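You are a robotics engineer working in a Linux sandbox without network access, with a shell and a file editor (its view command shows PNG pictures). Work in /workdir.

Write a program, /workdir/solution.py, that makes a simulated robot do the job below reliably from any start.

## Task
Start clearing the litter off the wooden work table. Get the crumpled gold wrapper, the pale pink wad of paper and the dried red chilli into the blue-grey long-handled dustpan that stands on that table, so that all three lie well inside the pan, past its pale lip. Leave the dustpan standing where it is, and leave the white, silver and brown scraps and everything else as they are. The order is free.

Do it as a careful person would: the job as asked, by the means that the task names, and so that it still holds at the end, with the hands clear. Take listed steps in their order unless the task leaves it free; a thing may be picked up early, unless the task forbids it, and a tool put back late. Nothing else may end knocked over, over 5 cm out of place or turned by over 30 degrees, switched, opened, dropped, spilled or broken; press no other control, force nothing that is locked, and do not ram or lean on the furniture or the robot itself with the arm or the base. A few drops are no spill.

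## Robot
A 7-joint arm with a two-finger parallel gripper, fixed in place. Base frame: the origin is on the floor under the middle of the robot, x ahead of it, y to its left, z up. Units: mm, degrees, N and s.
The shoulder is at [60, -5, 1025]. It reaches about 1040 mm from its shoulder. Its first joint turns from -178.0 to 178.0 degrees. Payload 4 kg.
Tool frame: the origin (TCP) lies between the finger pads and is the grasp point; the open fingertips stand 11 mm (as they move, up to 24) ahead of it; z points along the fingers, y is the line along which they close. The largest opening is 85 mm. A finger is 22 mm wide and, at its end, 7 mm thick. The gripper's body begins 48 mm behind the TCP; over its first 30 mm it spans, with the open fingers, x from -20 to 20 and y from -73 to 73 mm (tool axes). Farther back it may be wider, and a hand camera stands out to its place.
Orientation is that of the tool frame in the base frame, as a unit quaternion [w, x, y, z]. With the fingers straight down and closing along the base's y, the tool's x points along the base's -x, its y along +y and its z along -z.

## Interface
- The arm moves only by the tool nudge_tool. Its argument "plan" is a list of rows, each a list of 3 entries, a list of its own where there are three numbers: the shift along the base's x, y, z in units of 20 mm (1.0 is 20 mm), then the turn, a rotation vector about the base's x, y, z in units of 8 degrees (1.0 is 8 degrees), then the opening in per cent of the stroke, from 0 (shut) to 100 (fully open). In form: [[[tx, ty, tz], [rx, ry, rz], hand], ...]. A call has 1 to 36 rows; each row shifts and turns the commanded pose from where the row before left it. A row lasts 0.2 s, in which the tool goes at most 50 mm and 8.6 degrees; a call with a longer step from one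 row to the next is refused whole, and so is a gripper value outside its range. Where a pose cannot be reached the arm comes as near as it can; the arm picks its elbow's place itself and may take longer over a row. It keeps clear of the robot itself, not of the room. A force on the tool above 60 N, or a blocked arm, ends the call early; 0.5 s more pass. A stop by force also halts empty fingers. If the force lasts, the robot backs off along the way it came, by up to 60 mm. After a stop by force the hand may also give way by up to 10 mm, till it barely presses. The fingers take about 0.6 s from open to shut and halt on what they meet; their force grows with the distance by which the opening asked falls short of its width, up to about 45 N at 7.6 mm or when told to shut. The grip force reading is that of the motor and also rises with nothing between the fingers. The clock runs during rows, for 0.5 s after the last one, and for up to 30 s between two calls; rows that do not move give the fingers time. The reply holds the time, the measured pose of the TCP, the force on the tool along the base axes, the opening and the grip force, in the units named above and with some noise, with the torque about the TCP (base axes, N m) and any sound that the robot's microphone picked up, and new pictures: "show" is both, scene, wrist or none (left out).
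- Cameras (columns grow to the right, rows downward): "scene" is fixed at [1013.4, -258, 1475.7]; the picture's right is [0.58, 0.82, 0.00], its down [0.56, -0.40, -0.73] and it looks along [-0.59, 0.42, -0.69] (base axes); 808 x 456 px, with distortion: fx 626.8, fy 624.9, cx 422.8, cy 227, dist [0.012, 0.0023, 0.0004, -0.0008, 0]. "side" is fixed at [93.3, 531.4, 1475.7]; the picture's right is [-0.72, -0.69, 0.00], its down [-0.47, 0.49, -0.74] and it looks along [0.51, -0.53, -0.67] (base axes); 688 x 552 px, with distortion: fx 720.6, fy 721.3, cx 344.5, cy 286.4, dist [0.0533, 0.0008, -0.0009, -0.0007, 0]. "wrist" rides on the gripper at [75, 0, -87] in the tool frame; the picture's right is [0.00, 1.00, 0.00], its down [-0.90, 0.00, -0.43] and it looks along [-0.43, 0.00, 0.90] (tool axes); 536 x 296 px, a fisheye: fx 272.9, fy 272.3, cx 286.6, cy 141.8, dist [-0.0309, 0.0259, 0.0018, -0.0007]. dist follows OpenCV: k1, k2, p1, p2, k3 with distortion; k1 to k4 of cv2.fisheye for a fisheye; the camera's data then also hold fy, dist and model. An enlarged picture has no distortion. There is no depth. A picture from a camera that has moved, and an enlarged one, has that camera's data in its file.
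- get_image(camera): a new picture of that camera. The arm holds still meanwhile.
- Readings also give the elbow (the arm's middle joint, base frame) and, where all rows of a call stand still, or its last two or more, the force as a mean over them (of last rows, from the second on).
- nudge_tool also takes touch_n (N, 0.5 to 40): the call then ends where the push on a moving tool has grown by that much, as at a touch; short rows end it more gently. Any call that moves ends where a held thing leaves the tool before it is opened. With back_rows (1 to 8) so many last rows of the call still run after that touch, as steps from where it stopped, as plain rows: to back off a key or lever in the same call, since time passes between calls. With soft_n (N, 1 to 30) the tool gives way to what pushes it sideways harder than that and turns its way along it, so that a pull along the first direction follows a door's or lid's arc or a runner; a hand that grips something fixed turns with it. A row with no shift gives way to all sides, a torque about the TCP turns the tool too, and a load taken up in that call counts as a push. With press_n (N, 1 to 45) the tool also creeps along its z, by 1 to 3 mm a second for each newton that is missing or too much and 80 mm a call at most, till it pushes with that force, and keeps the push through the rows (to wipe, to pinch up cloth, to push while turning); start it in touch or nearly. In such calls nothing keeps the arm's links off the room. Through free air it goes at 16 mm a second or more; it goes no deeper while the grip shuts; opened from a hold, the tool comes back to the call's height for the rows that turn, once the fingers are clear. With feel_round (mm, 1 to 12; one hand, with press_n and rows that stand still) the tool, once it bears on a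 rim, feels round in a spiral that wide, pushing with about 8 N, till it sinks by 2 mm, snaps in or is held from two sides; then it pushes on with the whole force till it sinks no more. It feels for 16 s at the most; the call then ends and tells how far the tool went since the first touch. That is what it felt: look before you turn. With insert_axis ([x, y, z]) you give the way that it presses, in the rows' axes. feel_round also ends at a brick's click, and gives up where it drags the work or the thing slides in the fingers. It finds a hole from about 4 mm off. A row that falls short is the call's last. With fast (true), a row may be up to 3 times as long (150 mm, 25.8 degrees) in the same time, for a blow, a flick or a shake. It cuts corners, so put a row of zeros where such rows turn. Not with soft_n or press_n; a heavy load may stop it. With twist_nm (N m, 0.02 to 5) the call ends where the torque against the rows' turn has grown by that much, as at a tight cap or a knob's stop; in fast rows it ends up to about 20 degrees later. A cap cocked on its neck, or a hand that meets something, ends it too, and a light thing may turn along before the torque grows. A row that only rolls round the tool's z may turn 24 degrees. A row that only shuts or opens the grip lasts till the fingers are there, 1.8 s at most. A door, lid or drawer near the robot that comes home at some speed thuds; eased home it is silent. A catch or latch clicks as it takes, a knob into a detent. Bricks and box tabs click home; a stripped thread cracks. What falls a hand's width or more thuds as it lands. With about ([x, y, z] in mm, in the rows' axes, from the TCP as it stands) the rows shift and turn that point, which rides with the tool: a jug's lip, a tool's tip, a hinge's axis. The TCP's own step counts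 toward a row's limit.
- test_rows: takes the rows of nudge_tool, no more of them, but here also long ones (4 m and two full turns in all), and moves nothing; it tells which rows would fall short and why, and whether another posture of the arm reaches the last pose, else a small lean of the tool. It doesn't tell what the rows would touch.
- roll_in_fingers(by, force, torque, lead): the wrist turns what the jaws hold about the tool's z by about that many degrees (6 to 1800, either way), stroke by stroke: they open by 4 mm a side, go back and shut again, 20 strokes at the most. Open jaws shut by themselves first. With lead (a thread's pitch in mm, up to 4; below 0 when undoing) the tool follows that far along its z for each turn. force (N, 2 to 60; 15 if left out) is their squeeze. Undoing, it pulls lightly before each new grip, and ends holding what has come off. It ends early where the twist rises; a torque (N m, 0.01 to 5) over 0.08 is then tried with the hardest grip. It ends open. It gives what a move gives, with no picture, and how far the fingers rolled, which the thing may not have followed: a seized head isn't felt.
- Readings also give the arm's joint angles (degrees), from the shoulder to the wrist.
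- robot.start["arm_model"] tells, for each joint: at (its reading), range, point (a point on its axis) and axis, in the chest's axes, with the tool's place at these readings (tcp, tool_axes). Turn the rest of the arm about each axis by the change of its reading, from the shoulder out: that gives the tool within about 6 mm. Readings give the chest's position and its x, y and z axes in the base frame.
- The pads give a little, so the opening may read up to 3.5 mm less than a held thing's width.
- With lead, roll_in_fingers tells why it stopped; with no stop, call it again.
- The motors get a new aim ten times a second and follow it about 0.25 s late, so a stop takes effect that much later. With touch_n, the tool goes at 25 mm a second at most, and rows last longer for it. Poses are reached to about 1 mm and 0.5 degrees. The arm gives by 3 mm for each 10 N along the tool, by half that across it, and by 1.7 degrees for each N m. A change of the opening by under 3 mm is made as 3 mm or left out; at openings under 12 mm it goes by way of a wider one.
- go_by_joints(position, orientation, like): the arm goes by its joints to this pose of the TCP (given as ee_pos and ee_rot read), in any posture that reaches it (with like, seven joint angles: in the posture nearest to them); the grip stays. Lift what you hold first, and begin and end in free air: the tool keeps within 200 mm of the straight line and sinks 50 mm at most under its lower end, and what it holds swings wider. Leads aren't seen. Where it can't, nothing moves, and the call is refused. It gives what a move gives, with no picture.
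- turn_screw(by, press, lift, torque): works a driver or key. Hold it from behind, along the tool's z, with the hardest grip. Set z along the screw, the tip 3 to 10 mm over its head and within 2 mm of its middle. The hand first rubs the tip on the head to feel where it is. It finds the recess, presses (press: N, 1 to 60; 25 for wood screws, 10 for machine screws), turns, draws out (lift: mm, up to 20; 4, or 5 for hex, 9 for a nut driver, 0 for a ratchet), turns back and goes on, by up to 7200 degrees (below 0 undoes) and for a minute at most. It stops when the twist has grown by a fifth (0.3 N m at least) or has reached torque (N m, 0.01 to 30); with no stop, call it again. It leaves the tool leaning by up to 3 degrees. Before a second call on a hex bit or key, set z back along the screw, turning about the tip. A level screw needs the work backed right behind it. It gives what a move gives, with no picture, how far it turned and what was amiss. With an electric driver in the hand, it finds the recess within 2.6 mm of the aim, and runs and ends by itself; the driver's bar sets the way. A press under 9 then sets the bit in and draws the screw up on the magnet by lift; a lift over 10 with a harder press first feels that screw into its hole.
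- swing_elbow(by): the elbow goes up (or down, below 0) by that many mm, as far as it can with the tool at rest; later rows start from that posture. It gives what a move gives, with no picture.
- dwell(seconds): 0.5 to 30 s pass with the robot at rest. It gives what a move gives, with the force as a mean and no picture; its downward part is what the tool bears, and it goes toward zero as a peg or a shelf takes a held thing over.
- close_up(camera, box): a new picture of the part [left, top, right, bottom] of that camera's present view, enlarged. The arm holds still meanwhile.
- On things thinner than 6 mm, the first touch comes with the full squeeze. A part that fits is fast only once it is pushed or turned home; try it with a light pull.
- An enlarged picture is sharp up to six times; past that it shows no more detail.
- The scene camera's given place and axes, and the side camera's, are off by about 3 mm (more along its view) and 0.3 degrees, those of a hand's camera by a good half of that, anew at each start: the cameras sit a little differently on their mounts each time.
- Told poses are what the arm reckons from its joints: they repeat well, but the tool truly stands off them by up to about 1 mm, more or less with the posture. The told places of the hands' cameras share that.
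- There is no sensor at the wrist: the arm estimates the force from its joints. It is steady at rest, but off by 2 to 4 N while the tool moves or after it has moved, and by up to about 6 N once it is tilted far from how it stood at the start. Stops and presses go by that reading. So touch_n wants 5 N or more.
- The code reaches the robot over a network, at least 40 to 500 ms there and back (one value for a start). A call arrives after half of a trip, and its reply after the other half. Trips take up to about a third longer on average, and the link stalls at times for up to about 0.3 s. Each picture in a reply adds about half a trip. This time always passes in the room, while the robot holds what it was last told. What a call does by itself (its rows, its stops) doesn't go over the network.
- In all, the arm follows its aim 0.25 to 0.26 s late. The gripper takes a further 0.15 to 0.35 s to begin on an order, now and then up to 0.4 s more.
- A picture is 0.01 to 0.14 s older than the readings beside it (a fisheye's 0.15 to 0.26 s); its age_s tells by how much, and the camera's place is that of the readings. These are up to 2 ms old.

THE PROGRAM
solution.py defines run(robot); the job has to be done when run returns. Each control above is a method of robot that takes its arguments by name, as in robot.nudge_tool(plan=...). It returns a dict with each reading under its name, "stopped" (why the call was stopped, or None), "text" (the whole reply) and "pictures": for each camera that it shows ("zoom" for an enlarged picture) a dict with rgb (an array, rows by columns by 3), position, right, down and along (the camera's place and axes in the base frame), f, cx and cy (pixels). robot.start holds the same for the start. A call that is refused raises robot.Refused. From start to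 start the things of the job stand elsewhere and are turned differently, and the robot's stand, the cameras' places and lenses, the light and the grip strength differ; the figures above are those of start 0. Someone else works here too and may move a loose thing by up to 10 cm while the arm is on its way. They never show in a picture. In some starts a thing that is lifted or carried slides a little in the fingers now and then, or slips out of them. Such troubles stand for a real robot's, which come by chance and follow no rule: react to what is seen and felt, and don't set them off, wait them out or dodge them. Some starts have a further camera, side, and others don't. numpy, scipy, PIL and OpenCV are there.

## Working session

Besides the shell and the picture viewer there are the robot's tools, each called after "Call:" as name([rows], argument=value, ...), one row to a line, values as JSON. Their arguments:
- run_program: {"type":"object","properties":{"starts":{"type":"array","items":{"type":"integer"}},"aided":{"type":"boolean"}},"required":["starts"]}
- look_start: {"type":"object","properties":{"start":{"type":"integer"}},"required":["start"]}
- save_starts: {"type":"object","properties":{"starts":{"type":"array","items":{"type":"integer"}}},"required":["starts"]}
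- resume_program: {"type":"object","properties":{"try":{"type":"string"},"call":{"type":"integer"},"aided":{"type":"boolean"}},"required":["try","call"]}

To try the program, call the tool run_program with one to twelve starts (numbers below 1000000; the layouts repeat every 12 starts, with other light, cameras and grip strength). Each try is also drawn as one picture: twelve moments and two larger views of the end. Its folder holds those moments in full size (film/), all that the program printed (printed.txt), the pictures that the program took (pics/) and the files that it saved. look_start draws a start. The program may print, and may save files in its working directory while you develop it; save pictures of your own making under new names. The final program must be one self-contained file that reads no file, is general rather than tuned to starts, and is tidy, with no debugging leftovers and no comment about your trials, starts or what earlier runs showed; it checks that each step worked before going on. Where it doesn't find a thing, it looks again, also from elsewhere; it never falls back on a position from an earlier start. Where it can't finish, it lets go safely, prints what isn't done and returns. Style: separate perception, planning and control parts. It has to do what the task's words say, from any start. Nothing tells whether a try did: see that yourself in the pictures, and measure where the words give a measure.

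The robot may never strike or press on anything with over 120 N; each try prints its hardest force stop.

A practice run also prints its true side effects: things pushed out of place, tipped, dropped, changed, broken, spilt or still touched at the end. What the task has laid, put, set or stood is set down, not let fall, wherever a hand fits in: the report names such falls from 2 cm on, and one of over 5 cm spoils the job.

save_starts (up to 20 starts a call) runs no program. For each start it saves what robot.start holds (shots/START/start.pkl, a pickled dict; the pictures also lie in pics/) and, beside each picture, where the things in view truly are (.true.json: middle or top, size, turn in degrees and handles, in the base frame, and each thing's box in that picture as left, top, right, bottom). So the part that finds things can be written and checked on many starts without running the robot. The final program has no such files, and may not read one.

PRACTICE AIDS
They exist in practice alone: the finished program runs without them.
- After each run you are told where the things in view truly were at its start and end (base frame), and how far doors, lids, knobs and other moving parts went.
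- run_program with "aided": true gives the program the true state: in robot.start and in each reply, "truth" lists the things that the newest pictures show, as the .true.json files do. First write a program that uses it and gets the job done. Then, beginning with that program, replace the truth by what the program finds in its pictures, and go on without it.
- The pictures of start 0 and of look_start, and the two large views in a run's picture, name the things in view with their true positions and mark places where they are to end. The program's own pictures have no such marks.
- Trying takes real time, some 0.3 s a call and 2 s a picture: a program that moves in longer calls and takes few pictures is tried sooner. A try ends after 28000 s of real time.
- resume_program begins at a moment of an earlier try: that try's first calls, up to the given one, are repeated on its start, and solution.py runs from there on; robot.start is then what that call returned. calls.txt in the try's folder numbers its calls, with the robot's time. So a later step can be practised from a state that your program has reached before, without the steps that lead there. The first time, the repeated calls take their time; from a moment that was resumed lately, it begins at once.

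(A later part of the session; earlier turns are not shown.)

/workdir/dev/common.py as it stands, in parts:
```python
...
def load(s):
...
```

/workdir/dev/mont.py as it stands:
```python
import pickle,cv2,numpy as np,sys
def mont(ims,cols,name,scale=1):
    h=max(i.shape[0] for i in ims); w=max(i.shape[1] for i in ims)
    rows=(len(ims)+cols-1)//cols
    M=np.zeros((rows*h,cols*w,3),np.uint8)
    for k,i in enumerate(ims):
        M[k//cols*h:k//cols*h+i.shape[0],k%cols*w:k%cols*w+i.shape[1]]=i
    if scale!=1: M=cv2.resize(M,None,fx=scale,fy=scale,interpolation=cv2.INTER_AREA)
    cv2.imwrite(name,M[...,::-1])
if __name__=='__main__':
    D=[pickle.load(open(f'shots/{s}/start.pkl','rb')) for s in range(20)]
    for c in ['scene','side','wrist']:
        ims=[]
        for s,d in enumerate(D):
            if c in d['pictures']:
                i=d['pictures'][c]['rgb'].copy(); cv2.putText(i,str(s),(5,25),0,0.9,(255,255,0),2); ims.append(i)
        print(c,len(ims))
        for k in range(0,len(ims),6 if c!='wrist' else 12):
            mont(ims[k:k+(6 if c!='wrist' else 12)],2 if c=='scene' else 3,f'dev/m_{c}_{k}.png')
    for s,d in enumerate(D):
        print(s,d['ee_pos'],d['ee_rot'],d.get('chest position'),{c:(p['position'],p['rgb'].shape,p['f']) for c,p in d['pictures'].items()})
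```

Call:
run_program(starts=[1,2,7,11])

```text
start 1: the program ran to its end; ended at 360 s after 178 calls; force stops 1, the hardest at 60 N; side effects: scrap on the floor; scrap was dropped, not set down; toffee wrapper was let fall 78 cm into its place; picture: runs/008_start1/film.png
truly, at the start (base frame, mm): paper wad middle [622.0, 112.0, 793.0], turned 113.0 degrees; blue dustpan top [636.0, 396.0, 783.0], turned -45.0 degrees; toffee wrapper middle [361.0, 181.0, 791.0], turned -87.0 degrees; dried chilli middle [426.0, 314.0, 786.0], turned 48.0 degrees; paper scrap middle [788.0, 123.0, 781.0], its own corners [[814.0, 115.0, 780.0], [802.0, 136.0, 783.0], [768.0, 151.0, 786.0], [776.0, 97.0, 780.0]], 100% lying open
truly, at the end (base frame, mm): paper wad middle [633.0, 342.0, 796.0], turned 103.0 degrees; blue dustpan top [636.0, 396.0, 783.0], turned -45.0 degrees; dried chilli middle [653.0, 383.0, 789.0], turned 1.0 degrees; blue dustpan middle [669.0, 429.0, 1223.0], turned -45.0 degrees; grey bin lid button middle [538.0, 687.0, 1079.0], slid to -0.0 (shut 0.0, open 4.0)
truly, parts that move: grey bin lid button slides from 0 (shut) to 4 (open) mm: -0 at the start, -0 to -0 on the way, -0 at the end; bristles turns from -50 (shut) to 50 (open) degrees: -0.9 at the start, -0.9 to -0.9 on the way, -0.9 at the end; bristles turns from -50 (shut) to 50 (open) degrees: 0 at the start, 0 to 0 on the way, 0 at the end; bristles turns from -50 (shut) to 50 (open) degrees: -0.9 at the start, -0.9 to -0.9 on the way, -0.9 at the end; left work table drawer slides from 0 (shut) to 330 (open) mm: 0 at the start, 0 to 0 on the way, 0 at the end; grey bin lid turns from 0 (shut) to 92 (open) degrees: 0.8 at the start, 0.8 to 0.8 on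 the way, 0.8 at the end; bristles turns from -50 (shut) to 50 (open) degrees: -0.9 at the start, -0.9 to -0.9 on the way, -0.9 at the end
.0
DBG look gold wrapper [394.2 128.3 792. ] 102 0.99 shift 8.2 w 33 cost 3.4 42
DBG travel 0 [394. 128. 804. -78.   0.   0.] maxz 879.0
DBG look gold wrapper [393.5 128.3 792. ] 100 0.98 shift 0.7 w 35 cost 3.6 47
DBG travel 0 [394. 128. 804. -80.   0.   0.] maxz 880.0
DBG felt 780.0509977498475 True [ 3.948e+02  1.284e+02  7.971e+02 -8.000e+01  1.000e-01  1.000e-01]
DBG grip 34.7 [ 3.947e+02  1.287e+02  8.091e+02 -7.990e+01  0.000e+00 -2.000e-01]
gold wrapper: the arm didn't get there: stopped in row 4: the held thing left the tool; the commanded pose is now the measured one
DBG track scene [642.5 389.3 780.1 315.1] 0.94 10 False
DBG travel 0 [397. 130. 804. -64.   0.   0.] maxz 879.0
DBG look gold wrapper [396.  123.8 792.1] 105 0.99 shift 7.9 w 31 cost 3.2 32
DBG travel 0 [398. 124. 804. -85.   0.   0.] maxz 880.0
DBG look gold wrapper [393.9 123.5 792.1] 102 0.98 shift 2.2 w 36 cost 3.8 41
DBG travel 0 [397. 124. 804. -88.   0.   0.] maxz 879.0
DBG felt 779.8399462937276 True [ 3.977e+02  1.241e+02  7.991e+02 -8.750e+01  1.000e-01 -1.000e-01]
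DBG grip 30.4 [ 3.972e+02  1.240e+02  8.032e+02 -8.750e+01  1.000e-01 -2.000e-01]
DBG track scene [643.7 387.7 779.8 315. ] 0.95 11 False
DBG travel 0 [595. 422. 807. -71.   0.  -5.] maxz 852.0
gold wrapper: the arm didn't get there: stopped in row 11: the held thing left the tool; the commanded pose is now the measured one
DBG track scene [643.3 389.1 779.8 315.5] 0.89 11 False
DBG travel 0 [ 490.  255. 1150.  -74.    0.    0.] maxz 1150.0
DBG travel 1 [ 550.  185. 1150.  -54.   -9.   16.] maxz 1150.0
DBG travel 0 [ 360.  315. 1150.  -59.    0.    0.] maxz 1150.0
DBG travel 0 [ 360.  245. 1150.  -36.   -9.   16.] maxz 1150.0
DBG travel 0 [ 620.  255. 1150.  -51.  -18.    0.] maxz 1150.0
DBG travel 0 [ 680.   65. 1150.  -69.  -18.    0.] maxz 1150.0
DBG travel 0 [ 4.90e+02  4.45e+02  1.15e+03  1.00e+00 -1.80e+01  0.00e+00] maxz 1150.0
DBG travel 0 [ 360.  565. 1150.   17.   -9.  -16.] maxz 1150.0
DBG travel 0 [ 490.   -5. 1150.   14.   -9.  -16.] maxz 1151.0
DBG travel 0 [ 110.  435. 1150.    8.    0.    0.] maxz 1150.0
DBG travel 0 [ 680.   -5. 1150.   45.  -18.    0.] maxz 1150.0
DBG travel 0 [ 680. -135. 1150.    3.  -18.    0.] maxz 1150.0
gold wrapper: it is nowhere to be seen
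DBG travel 0 [ 507.  266. 1150.  -14.  -18.    0.] maxz 1150.0
DBG pan [638.2 393.5 779.8 315.4] 0.93
DBG inpan dried red chilli [  6. -11.] 0.99 29
DBG inpan pink wad [ 31. -40.] 0.94 35
Not seen well inside the dustpan: gold wrapper

start 2: the program ran to its end; ended at 169 s after 91 calls; force stops 0; side effects: none; picture: runs/008_start2/film.png
truly, at the start (base frame, mm): paper wad middle [604.0, -95.0, 793.0], turned -94.0 degrees; blue dustpan top [672.0, 361.0, 783.0], turned -45.0 degrees; toffee wrapper middle [553.0, 229.0, 791.0], turned -85.0 degrees; dried chilli middle [447.0, 146.0, 786.0], turned 23.0 degrees; paper wad middle [403.0, 530.0, 796.0], turned 10.0 degrees; foil shred middle [530.0, 488.0, 783.0], turned -68.0 degrees; grey bin lid button middle [573.0, 651.0, 1079.0], slid to -0.0 (shut 0.0, open 4.0)
truly, at the end (base frame, mm): paper wad middle [727.0, 325.0, 796.0], turned -97.0 degrees; blue dustpan top [672.0, 361.0, 783.0], turned -45.0 degrees; toffee wrapper middle [687.0, 384.0, 794.0], turned -48.0 degrees; dried chilli middle [678.0, 287.0, 789.0], turned -51.0 degrees; blue dustpan middle [705.0, 394.0, 1223.0], turned -45.0 degrees; seed husk middle [834.0, 226.0, 783.0], turned 73.0 degrees; foil shred middle [530.0, 488.0, 783.0], turned -68.0 degrees; paper scrap middle [824.0, 88.0, 781.0], its own corners [[849.0, 79.0, 780.0], [837.0, 101.0, 783.0], [803.0, 116.0, 786.0], [812.0, 61.0, 780.0]], 100% lying open; left work table drawer middle [540.0, 246.0, 662.0], slid to 0.0 (shut 0.0, open 330.0); bristles middle [764.0, 543.0, 810.0], turned to -0.9 degrees (shut -50.0, open 50.0); bristles middle [764.0, 543.0, 790.0], turned to 0.0 degrees (shut -50.0, open 50.0); grey bin lid button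 middle [573.0, 651.0, 1079.0], slid to -0.0 (shut 0.0, open 4.0); paper wad middle [969.0, 304.0, 797.0], turned 135.0 degrees; paper wad middle [403.0, 530.0, 796.0], turned 10.0 degrees; bristles middle [805.0, 583.0, 810.0], turned to -0.9 degrees (shut -50.0, open 50.0); bristles middle [804.0, 583.0, 790.0], turned to 0.0 degrees (shut -50.0, open 50.0)
truly, parts that move: grey bin lid button slides from 0 (shut) to 4 (open) mm: -0 at the start, -0 to -0 on the way, -0 at the end; grey bin lid turns from 0 (shut) to 92 (open) degrees: 0.8 at the start, 0.8 to 0.8 on the way, 0.8 at the end; left work table drawer slides from 0 (shut) to 330 (open) mm: 0 at the start, 0 to 0 on the way, 0 at the end; bristles turns from -50 (shut) to 50 (open) degrees: -0.9 at the start, -0.9 to -0.9 on the way, -0.9 at the end; bristles turns from -50 (shut) to 50 (open) degrees: 0 at the start, 0 to 0 on the way, 0 at the end; bristles turns from -50 (shut) to 50 (open) degrees: -0.9 at the start, -0.9 to -0.9 on the way, -0.9 at the end; bristles turns from -50 (shut) to 50 (open) degrees: 0 at the start, 0 to 0 on the way, 0 at the end; bristles turns from -50 (shut) to 50 (open) degrees: -0.9 at the start, -0.9 to -0.9 on the way, -0.9 at the end
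880.0
DBG look pink wad [602.8 -95.2 792.9] 93 0.97 shift 1.2 w 30 cost 6.1 9
DBG travel 0 [ 602.  -96.  805. -107.    0.   -5.] maxz 880.0
DBG felt 780.3454464027204 True [ 6.033e+02 -9.660e+01  8.005e+02 -1.073e+02 -1.000e-01 -5.200e+00]
DBG grip 20.0 [ 6.025e+02 -9.690e+01  8.078e+02 -1.073e+02  1.000e-01 -5.200e+00]
DBG track scene [671.5 361.2 780.3 315.1] 0.94 3 False
DBG travel 0 [682. 352. 811. -75.  -5.  -5.] maxz 856.0
DBG track scene [694.1 338.9 780.3 316.1] 0.83 34 True
DBG travel 0 [720. 314. 811. -77. -10.  -5.] maxz 856.0
DBG track scene [700.8 331.5 780.3 314.9] 0.76 13 False
DBG drop [36.  0.] [ 0.7 -0.2  0.2  0.1 -0.3 -0.2] 20.0 [ 40.   66.8  45.7  48.1 -46.5  66.8 -82.4]
DBG track scene [700.8 331.4 780.3 315.1] 0.76 13 False
DBG travel 0 [564. 222. 804. -67.   0.   0.] maxz 879.0
DBG look gold wrapper [560.4 223.2 792.3] 126 0.96 shift 3.0 w 38 cost 3.9 154
DBG travel 0 [561. 223. 804. -64.   0.   0.] maxz 879.0
DBG look gold wrapper [560.2 223.  792.3] 127 0.93 shift 0.2 w 35 cost 3.6 159
DBG travel 0 [563. 224. 804. -73.   0.   0.] maxz 879.0
DBG felt 780.3393515892672 True [ 5.630e+02  2.232e+02  7.973e+02 -7.280e+01 -1.000e-01  1.000e-01]
DBG grip 29.9 [ 5.643e+02  2.242e+02  8.125e+02 -7.280e+01 -3.000e-01 -0.000e+00]
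gold wrapper: the arm didn't get there: stopped in row 4: the held thing left the tool; the commanded pose is now the measured one
DBG track scene [692.6 340.3 780.3 315.6] 0.78 4 False
DBG travel 0 [575. 215. 804. -72.   0.   0.] maxz 879.0
DBG look gold wrapper [572.1 215.8 792.3] 117 0.98 shift 2.9 w 37 cost 3.8 138
DBG travel 0 [574. 216. 804. -83.   0.   0.] maxz 879.0
DBG look gold wrapper [571.  212.6 792.3] 109 0.98 shift 3.4 w 37 cost 4.0 111
DBG travel 0 [576. 213. 804. -91.   0.   0.] maxz 879.0
DBG felt 780.3679579344091 True [ 5.754e+02  2.123e+02  7.967e+02 -9.100e+01  2.000e-01 -0.000e+00]
DBG grip 34.3 [ 5.759e+02  2.122e+02  8.052e+02 -9.100e+01  2.000e-01 -0.000e+00]
DBG track scene [693.3 339.5 780.4 315.6] 0.79 2 False
DBG travel 0 [668. 381. 810. -32.  -5.  -5.] maxz 855.0
DBG track scene [693.4 339.1 780.4 315.7] 0.87 2 False
DBG drop [-48.  12.] [-0.3  0.4 -1.8 -0.2  0.1  0.1] 34.1 [ 41.9  66.5  35.   43.2 -36.1  71.  -49.3]
DBG travel 0 [ 623.  267. 1020.  -20.  -18.    0.] maxz 1020.0
DBG pan [697.9 334.3 780.4 317.7] 0.58
DBG inpan dried red chilli [  5. -47.] 1.0 34
DBG inpan gold wrapper [-34.  19.] 0.99 44
DBG inpan pink wad [35.  9.] 0.99 55
All three pieces lie well inside the dustpan.

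start 7: the program ran to its end; ended at 162 s after 64 calls; force stops 0; side effects: none; picture: runs/008_start7/film.png
truly, at the start (base frame, mm): paper wad middle [800.0, -18.0, 793.0], turned 53.0 degrees; blue dustpan top [743.0, 312.0, 783.0], turned 139.0 degrees; toffee wrapper middle [358.0, 195.0, 791.0], turned 148.0 degrees; dried chilli middle [431.0, 102.0, 786.0], turned 54.0 degrees; paper wad middle [438.0, 495.0, 796.0], turned 10.0 degrees; foil shred middle [566.0, 453.0, 783.0], turned -68.0 degrees; blue dustpan middle [712.0, 277.0, 1223.0], turned 139.0 degrees; grey bin lid button middle [609.0, 616.0, 1079.0], slid to -0.0 (shut 0.0, open 4.0)
truly, at the end (base frame, mm): paper wad middle [696.0, 334.0, 796.0], turned 125.0 degrees; blue dustpan top [743.0, 312.0, 783.0], turned 139.0 degrees; toffee wrapper middle [784.0, 325.0, 794.0], turned 143.0 degrees; dried chilli middle [730.0, 360.0, 789.0], turned 96.0 degrees; blue dustpan middle [712.0, 277.0, 1223.0], turned 139.0 degrees; grey bin lid button middle [609.0, 616.0, 1079.0], slid to -0.0 (shut 0.0, open 4.0); grey bin lid middle [676.0, 683.0, 1086.0], turned to 0.8 degrees (shut 0.0, open 92.0); grey bin middle [669.0, 664.0, 930.0], turned -45.0 degrees; foil shred middle [566.0, 453.0, 783.0], turned -68.0 degrees; paper wad middle [438.0, 495.0, 796.0], turned 10.0 degrees; bristles middle [799.0, 507.0, 810.0], turned to -0.9 degrees (shut -50.0, open 50.0); bristles middle [799.0, 508.0, 790.0], turned to 0.0 degrees (shut -50.0, open 50.0)
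truly, parts that move: grey bin lid button slides from 0 (shut) to 4 (open) mm: -0 at the start, -0 to -0 on the way, -0 at the end; grey bin lid turns from 0 (shut) to 92 (open) degrees: 0.8 at the start, 0.8 to 0.8 on the way, 0.8 at the end; bristles turns from -50 (shut) to 50 (open) degrees: -0.9 at the start, -0.9 to -0.9 on the way, -0.9 at the end; bristles turns from -50 (shut) to 50 (open) degrees: 0 at the start, 0 to 0 on the way, 0 at the end; left work table drawer slides from 0 (shut) to 330 (open) mm: 0 at the start, 0 to 0 on the way, 0 at the end; bristles turns from -50 (shut) to 50 (open) degrees: -0.9 at the start, -0.9 to -0.9 on the way, -0.9 at the end; bristles turns from -50 (shut) to 50 (open) degrees: 0 at the start, 0 to 0 on the way, 0 at the end; bristles turns from -50 (shut) to 50 (open) degrees: -0.9 at the start, -0.9 to -0.9 on the way, -0.9 at the end
 36
DBG travel 0 [424.  90. 805.  61.   0.   0.] maxz 881.0
DBG look dried red chilli [421.9  89.2 787.3] 59 1.0 shift 1.8 w 11 cost 7.9 47
DBG travel 0 [423.  89. 805.  59.   0.   0.] maxz 881.0
DBG felt 780.375334323523 True [4.228e+02 8.860e+01 8.025e+02 5.900e+01 1.000e-01 1.000e-01]
DBG grip 13.9 [ 4.226e+02  8.850e+01  8.053e+02  5.900e+01  1.000e-01 -1.000e-01]
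DBG track scene [738.3 313.3 780.4 138.9] 0.93 7 False
DBG travel 0 [726. 344. 811.  99. -15.   0.] maxz 1029.0
DBG track scene [739.5 312.2 780.4 139. ] 0.93 6 False
DBG drop [ 36. -12.] [ 1.7 -0.2 -0.4  0.3  0.  -0.3] 13.9 [35.2 64.9 16.1 43.4 -8.6 59.5 73.3]
DBG track scene [738.7 312.8 780.4 138.8] 0.92 7 False
DBG travel 0 [360. 200. 804.  -2.   0.   0.] maxz 1025.0
DBG look gold wrapper [362.7 199.2 792.4] 170 0.99 shift 2.8 w 40 cost 4.6 26
DBG travel 0 [363. 201. 804. -10.   0.   0.] maxz 879.0
DBG look gold wrapper [360.8 199.8 792.4] 163 1.0 shift 2.0 w 34 cost 3.5 26
DBG travel 0 [361. 200. 804. -17.   0.   0.] maxz 879.0
DBG felt 780.6661535550666 True [361.2 199.8 798.9 -17.   -0.    0. ]
DBG grip 38.1 [361.4 199.8 803.4 -17.   -0.    0. ]
DBG track scene [739.  312.7 780.7 138.8] 0.92 7 False
DBG travel 0 [778. 331. 811. -21. -25.   5.] maxz 928.0
DBG track scene [739.8 311.4 780.7 138.9] 0.92 6 False
DBG drop [-12. -36.] [ 1.8 -0.9 -1.1  0.   0.1  0.2] 37.6 [ 44.3  71.9  48.3  40.9 -32.9  57.3 -40.1]
DBG track scene [740.2 311.9 780.7 138.6] 0.91 6 False
DBG travel 0 [799. -14. 806. -27. -10.   5.] maxz 938.0
DBG look pink wad [803.3 -10.8 793.7] -159 0.76 shift 4.7 w 36 cost 6.1 161
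DBG travel 0 [801. -10. 806.   1. -10.   0.] maxz 880.0
DBG look pink wad [803.4 -13.9 793.7] -146 0.83 shift 3.0 w 31 cost 5.1 143
DBG travel 0 [800. -12. 807.  34. -10.   0.] maxz 881.0
DBG felt 781.0175683096675 True [ 8.007e+02 -1.130e+01  8.036e+02  3.430e+01 -9.900e+00  1.000e-01]
DBG grip 22.8 [ 7.997e+02 -1.180e+01  8.104e+02  3.420e+01 -1.020e+01  2.000e-01]
DBG track scene [739.3 312.1 781.  138.8] 0.92 6 False
DBG travel 0 [683. 350. 815. 129.  -5.   0.] maxz 931.0
DBG track scene [739.3 312.  781.  139. ] 0.92 6 False
DBG drop [72. 12.] [ 0.5  1.  -3.8  0.1  0.1  0. ] 22.8 [ 32.6  66.6   8.5  36.8  -5.7  72.6 101.5]
DBG travel 0 [ 576.  383. 1151.   52.   -9.  -16.] maxz 1151.0
DBG pan [745.5 310.7 781.  139.1] 0.85
DBG inpan dried red chilli [ 30. -17.] 0.88 23
DBG inpan gold wrapper [-19. -43.] 0.98 29
DBG inpan pink wad [53. 13.] 0.97 37
All three pieces lie well inside the dustpan.

start 11: the program ran to its end; ended at 249 s after 121 calls; force stops 0; side effects: none; picture: runs/008_start11/film.png
truly, at the start (base frame, mm): paper wad middle [819.0, 109.0, 793.0], turned 126.0 degrees; blue dustpan top [636.0, 325.0, 783.0], turned -45.0 degrees; toffee wrapper middle [319.0, 291.0, 791.0], turned 19.0 degrees; dried chilli middle [316.0, 159.0, 786.0], turned 92.0 degrees; paper wad middle [368.0, 495.0, 796.0], turned 10.0 degrees; grey bin lid button middle [538.0, 616.0, 1079.0], slid to -0.0 (shut 0.0, open 4.0); foil shred middle [495.0, 453.0, 783.0], turned -68.0 degrees
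truly, at the end (base frame, mm): paper wad middle [647.0, 292.0, 792.0], turned 5.0 degrees; blue dustpan top [646.0, 312.0, 783.0], turned -41.0 degrees; toffee wrapper middle [701.0, 282.0, 794.0], turned -45.0 degrees; dried chilli middle [603.0, 285.0, 789.0], turned 134.0 degrees; blue dustpan middle [677.0, 347.0, 1223.0], turned -41.0 degrees; seed husk middle [799.0, 191.0, 783.0], turned 73.0 degrees; paper scrap middle [788.0, 53.0, 781.0], its own corners [[814.0, 44.0, 780.0], [802.0, 66.0, 783.0], [768.0, 80.0, 786.0], [776.0, 26.0, 780.0]], 100% lying open; foil shred middle [495.0, 453.0, 783.0], turned -68.0 degrees; bristles middle [729.0, 507.0, 810.0], turned to -0.9 degrees (shut -50.0, open 50.0); bristles middle [729.0, 508.0, 790.0], turned to 0.0 degrees (shut -50.0, open 50.0); paper wad middle [933.0, 269.0, 797.0], turned 135.0 degrees; left work table drawer middle [505.0, 211.0, 662.0], slid to 0.0 (shut 0.0, open 330.0); grey bin lid button middle [538.0, 616.0, 1079.0], slid to -0.0 (shut 0.0, open 4.0); bristles middle [769.0, 548.0, 810.0], turned to -0.9 degrees (shut -50.0, open 50.0); bristles middle [769.0, 548.0, 790.0], turned to 0.0 degrees (shut -50.0, open 50.0); paper wad middle [368.0, 495.0, 796.0], turned 10.0 degrees
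truly, parts that move: grey bin lid button slides from 0 (shut) to 4 (open) mm: -0 at the start, -0 to -0 on the way, -0 at the end; left work table drawer slides from 0 (shut) to 330 (open) mm: 0 at the start, 0 to 0 on the way, 0 at the end; bristles turns from -50 (shut) to 50 (open) degrees: -0.9 at the start, -0.9 to -0.9 on the way, -0.9 at the end; bristles turns from -50 (shut) to 50 (open) degrees: 0 at the start, 0 to 0 on the way, 0 at the end; bristles turns from -50 (shut) to 50 (open) degrees: -0.9 at the start, -0.9 to -0.9 on the way, -0.9 at the end; bristles turns from -50 (shut) to 50 (open) degrees: 0 at the start, 0 to 0 on the way, 0 at the end; bristles turns from -50 (shut) to 50 (open) degrees: -0.9 at the start, -0.9 to -0.9 on the way, -0.9 at the end; bristles turns from -50 (shut) to 50 (open) degrees: 0 at the start, 0 to 0 on the way, 0 at the end
]
DBG grip 19.9 [ 8.128e+02  1.130e+02  8.126e+02 -7.420e+01 -1.540e+01  2.000e-01]
DBG track scene [640.6 308.2 780.4 319.3] 0.89 45 True
DBG travel 0 [668. 285. 818. -77.   0.   0.] maxz 865.0
pink wad: the arm didn't get there: stopped in row 7: the held thing left the tool; the commanded pose is now the measured one
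DBG track scene [639.7 308.7 780.4 319.1] 0.82 1 False
DBG travel 0 [ 680.  -55. 1150.  -80.  -18.    0.] maxz 1150.0
DBG travel 0 [710. 264. 808. -27.  -5.   0.] maxz 1151.0
DBG look gold wrapper [709.7 265.3 795.4] -174 0.89 shift 5.0 w 51 cost 7.7 49
DBG travel 0 [708. 267. 809. -24. -10.   0.] maxz 883.0
DBG look gold wrapper [711.1 265.  795.4] -178 0.94 shift 1.5 w 41 cost 6.4 75
DBG travel 0 [711. 267. 808. -28.  -5.   0.] maxz 884.0
DBG felt 783.5931756601241 True [ 7.116e+02  2.676e+02  8.002e+02 -2.840e+01 -4.600e+00  5.000e-01]
DBG grip 38.4 [ 7.112e+02  2.668e+02  8.114e+02 -2.830e+01 -4.900e+00 -2.000e-01]
gold wrapper: the arm didn't get there: stopped in row 4: the held thing left the tool; the commanded pose is now the measured one
DBG track side [683.1 280.  780.6 319.9] 0.79 53 True
DBG travel 0 [ 536. -107.  805.   28.    0.    0.] maxz 880.0
DBG look pink wad [543.2 -98.4 793.6] 158 0.61 shift 11.4 w 35 cost 3.8 6
DBG travel 0 [543. -98. 805.  -2.   0.   0.] maxz 880.0
DBG look pink wad [544.8 -98.1 793.6] 167 0.91 shift 1.6 w 30 cost 3.2 0
DBG travel 0 [545. -98. 805.  -3.   0.   0.] maxz 880.0
DBG felt 780.5852117476902 True [ 5.447e+02 -9.710e+01  7.985e+02 -2.500e+00 -0.000e+00 -1.000e-01]
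DBG grip 22.8 [ 5.449e+02 -9.760e+01  8.068e+02 -2.500e+00 -0.000e+00 -1.000e-01]
DBG track scene [640.4 307.8 780.6 319.2] 0.94 53 True
DBG travel 0 [659. 292. 810.  -2.  -5.   0.] maxz 855.0
DBG track side [652.5 306.9 780.6 319.2] 0.89 12 False
DBG drop [24.  0.] [ 0.1 -0.3 -1.1  0.1  0.1  0.1] 22.3 [ 39.8  60.2  32.2  57.5 -28.4  64.5 -13.6]
DBG track side [654.5 304.8 780.6 319.4] 0.88 15 False
DBG travel 0 [689. 279. 809. -59.  -5.   0.] maxz 883.0
DBG look gold wrapper [699.8 276.9 795.6] 142 0.96 shift 12.9 w 36 cost 4.5 28
DBG travel 0 [701. 278. 809. -58.  -5.   0.] maxz 883.0
DBG look gold wrapper [700.2 277.1 795.6] 142 0.94 shift 0.4 w 37 cost 5.2 50
DBG travel 0 [ 630.  236. 1021.  -23.    0.    0.] maxz 1021.0
DBG pan [672.8 292.8 780.6 321.4] 0.73
DBG inpan dried red chilli [  6. -40.] 0.78 33
DBG inpan gold wrapper [65. 17.] 0.99 19
DBG inpan pink wad [19. -1.] 0.97 72
All three pieces lie well inside the dustpan.
```

```bash
cd /workdir; head -22 runs/008_start1/printed.txt | cut -c1-170; echo ....; head -42 runs/008_start11/printed.txt | cut -c1-170; grep -n -i "stop" runs/008_start1/calls.txt | cut -c1-200
```

```text
DBG travel 0 [ 565.  259. 1160.   42.   -9.  -16.] maxz 1160.0
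DBG pan [637.8 396.9 780.  314.9] 0.9
DBG track scene [644.1 387.7 780.  314.7] 0.91 12 False
DBG travel 0 [415. 299. 804.  51.   0.   0.] maxz 1161.0
DBG look dried red chilli [413.1 300.9 786. ] 53 1.0 shift 1.7 w 11 cost 1.2 16
DBG travel 0 [414. 300. 804.  53.   0.   0.] maxz 880.0
DBG look dried red chilli [412.6 301.  786. ] 53 1.0 shift 0.5 w 11 cost 1.1 23
DBG travel 0 [413. 300. 804.  53.   0.   0.] maxz 879.0
DBG felt 779.45 True [413.5 300.8 802.   52.8  -0.   -0. ]
DBG grip 14.0 [413.2 300.7 804.2  52.8  -0.   -0. ]
DBG track scene [644.7 387.5 779.5 315.6] 0.9 13 False
DBG travel 0 [638. 380. 808.   4.   0.  -5.] maxz 852.0
DBG track scene [644.2 387.4 779.5 314.5] 0.74 13 False
DBG drop [ 12. -12.] [-0.4 -0.6 -0.5 -0.2  0.3  0.2] 13.7 [ 32.8  63.9   4.7  43.6  -9.1  70.5 -23.7]
DBG track scene [644.8 386.9 779.5 314.5] 0.74 13 False
DBG travel 0 [358. 176. 803. -66.   0.   0.] maxz 878.0
DBG look gold wrapper [355.7 176.8 791.4] 109 0.98 shift 3.4 w 37 cost 4.1 23
DBG travel 0 [356. 177. 803. -71.   0.   0.] maxz 878.0
DBG look gold wrapper [355.2 176.4 791.4] 106 0.99 shift 0.6 w 35 cost 3.5 25
DBG travel 0 [356. 177. 803. -74.   0.   0.] maxz 879.0
DBG felt 780.1752254926279 True [ 3.554e+02  1.763e+02  7.973e+02 -7.370e+01 -0.000e+00  2.000e-01]
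DBG grip 35.3 [ 3.557e+02  1.765e+02  8.087e+02 -7.370e+01 -4.000e-01  2.000e-01]
....
DBG travel 0 [ 506.  247. 1157.  134.    0.    0.] maxz 1157.0
DBG pan [634.6 323.8 783.3 314.9] 0.93
DBG track scene [634.3 319.2 783.3 315.7] 0.92 7 False
DBG travel 0 [315. 135. 807.  97.   0.   0.] maxz 1157.0
DBG look dried red chilli [316.6 141.4 789.3] 96 1.0 shift 7.4 w 18 cost 2.0 69
DBG travel 0 [318. 141. 807.  96.   0.   0.] maxz 883.0
DBG look dried red chilli [316.4 142.3 789.3] 97 1.0 shift 1.0 w 11 cost 1.1 68
DBG travel 0 [318. 142. 807.  97.   0.   0.] maxz 882.0
DBG felt 780.1927456100715 True [3.177e+02 1.426e+02 8.024e+02 9.660e+01 1.000e-01 3.000e-01]
DBG grip 13.9 [3.177e+02 1.425e+02 8.060e+02 9.660e+01 3.000e-01 3.000e-01]
DBG track scene [631.2 320.2 780.2 315.2] 0.95 6 False
DBG travel 0 [601. 290. 809. 134.   0.   0.] maxz 854.0
DBG track scene [631.7 319.5 780.2 316.1] 0.89 9 False
DBG drop [ -0. -48.] [ 0.   0.2  0.1  0.1  0.1 -0. ] 13.7 [ 33.4  54.   11.4  65.8 -10.6  61.3 113. ]
DBG track scene [631.4 319.  780.2 316.5] 0.87 11 False
DBG travel 0 [330. 278. 804.  36.   0.   0.] maxz 879.0
DBG look gold wrapper [325.4 289.6 792.2] -149 0.98 shift 14.2 w 32 cost 3.7 8
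DBG travel 0 [325. 291. 804.  31.   0.   0.] maxz 879.0
DBG look gold wrapper [325.4 290.6 792.2] -148 0.97 shift 1.0 w 35 cost 3.5 0
DBG travel 0 [325. 292. 804.  32.   0.   0.] maxz 879.0
DBG felt 780.3837193835822 True [ 3.249e+02  2.913e+02  7.997e+02  3.140e+01 -1.000e-01 -0.000e+00]
DBG grip 38.4 [ 3.245e+02  2.912e+02  8.042e+02  3.140e+01 -1.000e-01 -0.000e+00]
DBG track scene [631.1 320.2 780.4 315.1] 0.94 5 False
DBG travel 0 [660. 298. 809.  14.  -5.  -5.] maxz 854.0
DBG track side [671.6 291.2 780.4 316.2] 0.79 53 True
DBG travel 0 [698. 266. 809.  10.  -5.  -5.] maxz 854.0
DBG drop [36. -0.] [-2.2 -2.4 23.  -0.5 -0.2 -0.3] 37.2 [ 34.9  60.9  37.3  53.4 -38.5  69.    7. ]
DBG travel 0 [698. 266. 809.  10.  -5.  -5.] maxz 854.0
DBG drop [36. -0.] [-2.4 -1.9 22.3 -0.1 -0.1  0.2] 36.8 [ 34.8  60.9  36.6  53.1 -37.4  68.9   6.6]
gold wrapper: it couldn't be set down in the pan
DBG travel 0 [810. 111. 806.  -6. -15.   0.] maxz 901.0
DBG look pink wad [820.8 112.7 793.4] 116 0.8 shift 8.0 w 33 cost 5.8 115
DBG travel 0 [819. 115. 808. -44. -15.   0.] maxz 881.0
DBG look pink wad [818.5 113.1 793.4] 106 0.93 shift 2.2 w 29 cost 7.1 113
DBG travel 0 [813. 113. 809. -74. -15.   0.] maxz 881.0
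DBG felt 780.375612995742 True [ 8.131e+02  1.128e+02  8.078e+02 -7.420e+01 -1.490e+01  1.000e-01]
DBG grip 19.9 [ 8.128e+02  1.130e+02  8.126e+02 -7.420e+01 -1.540e+01  2.000e-01]
DBG track scene [640.6 308.2 780.4 319.3] 0.89 45 True
DBG travel 0 [668. 285. 818. -77.   0.   0.] maxz 865.0
pink wad: the arm didn't get there: stopped in row 7: the held thing left the tool; the commanded pose is now the measured one
DBG track scene [639.7 308.7 780.4 319.1] 0.82 1 False
DBG travel 0 [ 680.  -55. 1150.  -80.  -18.    0.] maxz 1150.0
```

View /workdir/runs/008_start1/film.png

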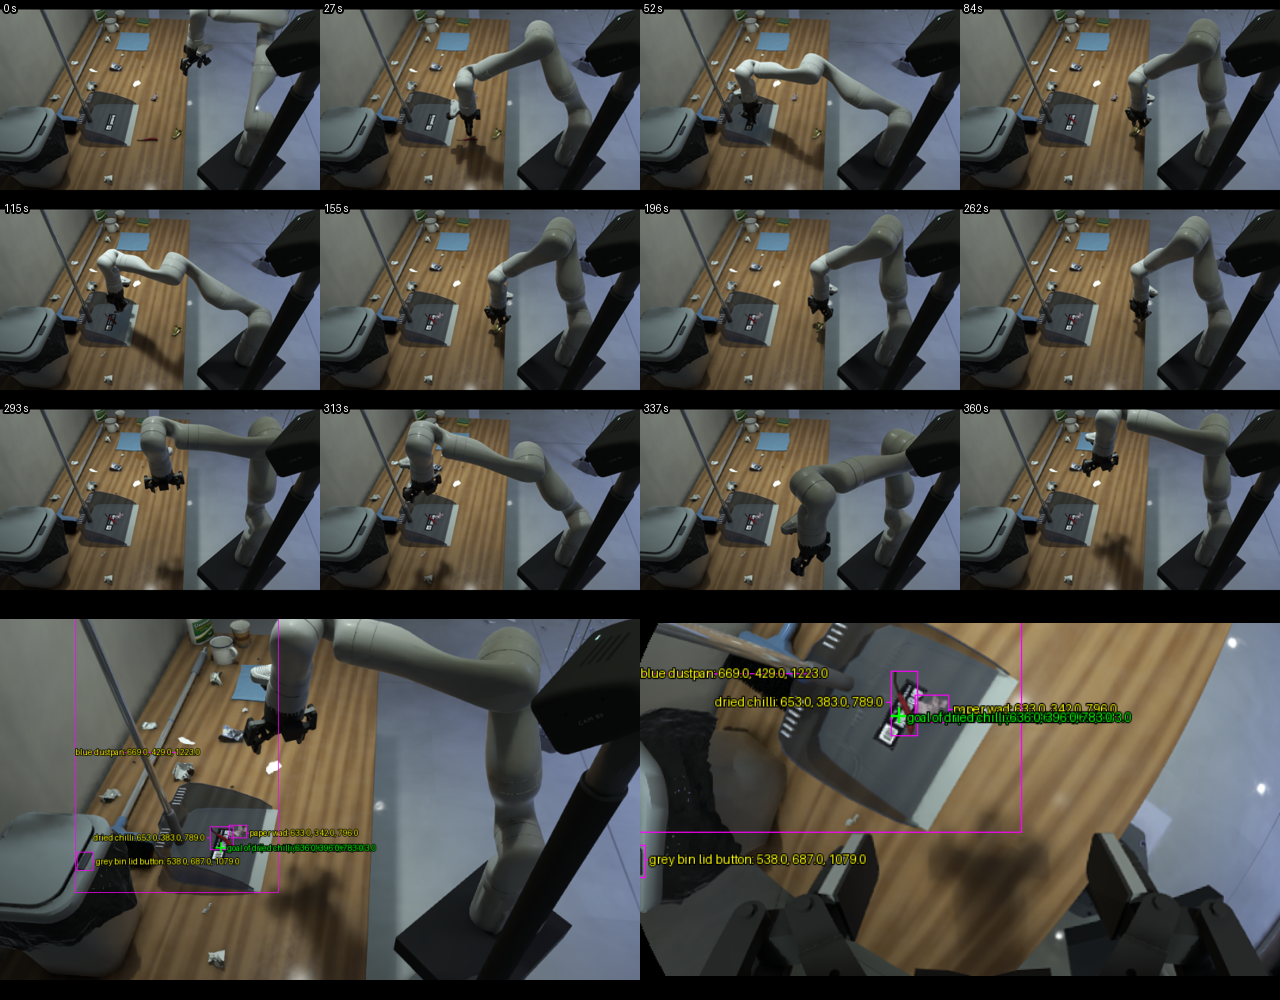

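```bash
cd /workdir; sed -n 22,200p runs/008_start1/printed.txt | grep -v -e "DBG track" -e "DBG look" -e "1150" | cut -c1-150; ls runs/008_start1/pics/*wrist.png | xargs -n1 basename | tr '\n' ' '; sed -n 43,46p runs/008_start11/printed.txt | cut -c1-100;  ls runs/008_start11/pics/*wrist.png | xargs -n1 basename | tr '\n' ' '; echo; ls runs/008_start2/pics/*wrist.png | xargs -n1 basename | tr '\n' ' '
```

```text
DBG grip 35.3 [ 3.557e+02  1.765e+02  8.087e+02 -7.370e+01 -4.000e-01  2.000e-01]
gold wrapper: the arm didn't get there: stopped in row 4: the held thing left the tool; the commanded pose is now the measured one
DBG travel 0 [628. 107. 804. -68.   0.   0.] maxz 879.0
DBG travel 0 [620. 113. 804. -69.   0.   0.] maxz 879.0
DBG travel 0 [620. 111. 804. -75.   0.   0.] maxz 880.0
DBG felt 779.7352582140148 True [ 6.198e+02  1.112e+02  7.978e+02 -7.470e+01  0.000e+00 -2.000e-01]
DBG grip 20.0 [ 6.196e+02  1.111e+02  8.062e+02 -7.470e+01 -1.000e-01 -1.000e-01]
DBG travel 0 [638. 329. 809. -71.   0.   0.] maxz 854.0
DBG drop [ 48. -48.] [ 0.8  0.1 -3.2 -0.2  0.2 -0.1] 18.7 [ 37.1  62.5  21.7  48.8 -20.4  71.7 -90.6]
DBG travel 0 [374. 168. 804. -66.   0.   0.] maxz 879.0
DBG travel 0 [370. 166. 804. -67.   0.   0.] maxz 879.0
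DBG travel 0 [370. 166. 804. -68.   0.   0.] maxz 880.0
DBG felt 780.006706604056 True [ 3.702e+02  1.654e+02  7.972e+02 -6.850e+01  2.000e-01  0.000e+00]
DBG grip 32.4 [ 3.703e+02  1.663e+02  8.107e+02 -6.870e+01 -4.000e-01 -2.000e-01]
gold wrapper: the arm didn't get there: stopped in row 3: the force on the tool passed its limit at 60 N (the readings are from after the stop); the c
while letting go: the arm didn't get there: it fell short
DBG travel 0 [378. 151. 804. -64.   0.   0.] maxz 879.0
DBG travel 0 [378. 150. 804. -65.   0.   0.] maxz 879.0
DBG travel 0 [378. 150. 804. -65.   0.   0.] maxz 879.0
DBG felt 780.0016658091783 True [ 3.784e+02  1.502e+02  7.978e+02 -6.460e+01  2.000e-01 -3.000e-01]
DBG grip 36.0 [ 3.781e+02  1.506e+02  8.076e+02 -6.450e+01 -3.000e-01 -6.000e-01]
gold wrapper: the arm didn't get there: stopped in row 4: the held thing left the tool; the commanded pose is now the measured one
DBG travel 0 [381. 144. 804. -58.   0.   0.] maxz 879.0
DBG travel 0 [380. 140. 804. -66.   0.   0.] maxz 879.0
DBG travel 0 [381. 139. 804. -82.   0.   0.] maxz 879.0
DBG felt 779.9827073920175 True [ 3.821e+02  1.391e+02  7.959e+02 -8.170e+01  2.000e-01  0.000e+00]
DBG grip 35.6 [ 3.819e+02  1.400e+02  8.082e+02 -8.170e+01  2.000e-01  0.000e+00]
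gold wrapper: the arm didn't get there: stopped in row 5: the held thing left the tool; the commanded pose is now the measured one
DBG travel 0 [395. 134. 804. -69.   0.   0.] maxz 879.0
DBG travel 0 [394. 128. 804. -78.   0.   0.] maxz 879.0
DBG travel 0 [394. 128. 804. -80.   0.   0.] maxz 880.0
DBG felt 780.0509977498475 True [ 3.948e+02  1.284e+02  7.971e+02 -8.000e+01  1.000e-01  1.000e-01]
DBG grip 34.7 [ 3.947e+02  1.287e+02  8.091e+02 -7.990e+01  0.000e+00 -2.000e-01]
gold wrapper: the arm didn't get there: stopped in row 4: the held thing left the tool; the commanded pose is now the measured one
DBG travel 0 [397. 130. 804. -64.   0.   0.] maxz 879.0
DBG travel 0 [398. 124. 804. -85.   0.   0.] maxz 880.0
DBG travel 0 [397. 124. 804. -88.   0.   0.] maxz 879.0
DBG felt 779.8399462937276 True [ 3.977e+02  1.241e+02  7.991e+02 -8.750e+01  1.000e-01 -1.000e-01]
DBG grip 30.4 [ 3.972e+02  1.240e+02  8.032e+02 -8.750e+01  1.000e-01 -2.000e-01]
DBG travel 0 [595. 422. 807. -71.   0.  -5.] maxz 852.0
gold wrapper: the arm didn't get there: stopped in row 11: the held thing left the tool; the commanded pose is now the measured one
gold wrapper: it is nowhere to be seen
DBG pan [638.2 393.5 779.8 315.4] 0.93
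DBG inpan dried red chilli [  6. -11.] 0.99 29
DBG inpan pink wad [ 31. -40.] 0.94 35
Not seen well inside the dustpan: gold wrapper
000_wrist.png 004_wrist.png 008_wrist.png 012_wrist.png 014_wrist.png 023_wrist.png 027_wrist.png 037_wrist.png 039_wrist.png 054_wrist.png 056_wrist.png 065_wrist.png 068_wrist.png 078_wrist.png 081_wrist.png 093_wrist.png 096_wrist.png 098_wrist.png 113_wrist.png 115_wrist.png 127_wrist.png 129_wrist.png 140_wrist.png 142_wrist.png 149_wrist.png 154_wrist.png 157_wrist.png 161_wrist.png 165_wrist.png 169_wrist.png 173_wrist.png 177_wrist.png 181_wrist.png 185_wrist.png 189_wrist.png 193_wrist.png 197_wrist.png 201_wrist.png 205_wrist.png DBG travel 0 [710. 264. 808. -27.  -5.   0.] maxz 1151.0
DBG look gold wrapper [709.7 265.3 795.4] -174 0.89 shift 5.0 w 51 cost 7.7 49
DBG travel 0 [708. 267. 809. -24. -10.   0.] maxz 883.0
DBG look gold wrapper [711.1 265.  795.4] -178 0.94 shift 1.5 w 41 cost 6.4 75
000_wrist.png 003_wrist.png 006_wrist.png 009_wrist.png 018_wrist.png 022_wrist.png 031_wrist.png 035_wrist.png 037_wrist.png 047_wrist.png 051_wrist.png 055_wrist.png 062_wrist.png 077_wrist.png 079_wrist.png 088_wrist.png 093_wrist.png 096_wrist.png 100_wrist.png 103_wrist.png 116_wrist.png 119_wrist.png 127_wrist.png 130_wrist.png 140_wrist.png 142_wrist.png 145_wrist.png 
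000_wrist.png 003_wrist.png 007_wrist.png 009_wrist.png 016_wrist.png 020_wrist.png 023_wrist.png 032_wrist.png 035_wrist.png 048_wrist.png 050_wrist.png 059_wrist.png 063_wrist.png 066_wrist.png 075_wrist.png 078_wrist.png 090_wrist.png 092_wrist.png 100_wrist.png 103_wrist.png 111_wrist.png 
```

```bash
cd /workdir; python3 - <<'EOF'
import cv2,numpy as np
fs=[('008_start1','039'),('008_start1','081'),('008_start1','129'),('008_start1','142'),('008_start1','149'),('008_start2','078'),('008_start2','092'),('008_start2','100'),('008_start11','037'),('008_start11','047')]
ims=[]
for r,n in fs:
    im=cv2.imread(f'runs/{r}/pics/{n}_wrist.png')[60:296,190:390]
    im=np.clip((im/255.)**0.6*255,0,255).astype(np.uint8); im=cv2.resize(im,None,fx=1.6,fy=1.6,interpolation=cv2.INTER_CUBIC)
    cv2.putText(im,r[4:]+' '+n,(4,14),0,0.5,(0,255,255),1); ims.append(im)
cv2.imwrite('/tmp/a.png',np.vstack([np.hstack(ims[:5]),np.hstack(ims[5:])]))
EOF
sed -n 20,40p runs/008_start1/calls.txt | tr '\n' ';'; python3 -c "
import sys; sys.path.insert(0,'dev')
from common import *
for s in range(0,12,2):
    d,T=load(s); print({k:(T[k]['size'],T[k]['tilt'],T[k]['foot_top_z']) for k in ('toffee wrapper','paper wad','dried chilli')})"
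```

```text
20 44.9 s get_image;21 45.5 s get_image;22 50.4 s nudge_tool;23 52.3 s nudge_tool;24 54.0 s nudge_tool;25 56.0 s nudge_tool;26 56.4 s get_image;27 61.8 s nudge_tool;28 62.3 s get_image;29 64.8 s nudge_tool;30 65.1 s get_image;31 67.5 s nudge_tool;32 69.3 s nudge_tool;33 75.5 s nudge_tool;34 77.1 s nudge_tool;35 78.8 s nudge_tool;36 80.3 s nudge_tool;37 82.2 s nudge_tool;38 84.1 s nudge_tool;39 84.5 s get_image;40 89.8 s nudge_tool;{'toffee wrapper': ([62.0, 43.0, 26.0], 5, [775.0, 808.0]), 'paper wad': ([48.0, 36.0, 26.0], 0, [780.0, 806.0]), 'dried chilli': ([105.0, 17.0, 12.0], 0, [780.0, 792.0])}
{'toffee wrapper': ([62.0, 43.0, 26.0], 5, [775.0, 808.0]), 'paper wad': ([48.0, 36.0, 26.0], 0, [780.0, 806.0]), 'dried chilli': ([105.0, 17.0, 12.0], 0, [780.0, 792.0])}
{'toffee wrapper': ([62.0, 43.0, 26.0], 5, [775.0, 808.0]), 'paper wad': ([48.0, 36.0, 26.0], 0, [780.0, 806.0]), 'dried chilli': ([105.0, 17.0, 12.0], 0, [780.0, 792.0])}
{'toffee wrapper': ([62.0, 43.0, 26.0], 5, [775.0, 808.0]), 'paper wad': ([48.0, 36.0, 26.0], 0, [780.0, 806.0]), 'dried chilli': ([105.0, 17.0, 12.0], 0, [780.0, 792.0])}
{'toffee wrapper': ([62.0, 43.0, 26.0], 5, [775.0, 808.0]), 'paper wad': ([48.0, 36.0, 26.0], 0, [780.0, 806.0]), 'dried chilli': ([105.0, 17.0, 12.0], 0, [780.0, 792.0])}
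{'toffee wrapper': ([62.0, 43.0, 26.0], 5, [775.0, 808.0]), 'paper wad': ([48.0, 36.0, 26.0], 0, [780.0, 806.0]), 'dried chilli': ([105.0, 17.0, 12.0], 0, [780.0, 792.0])}
```

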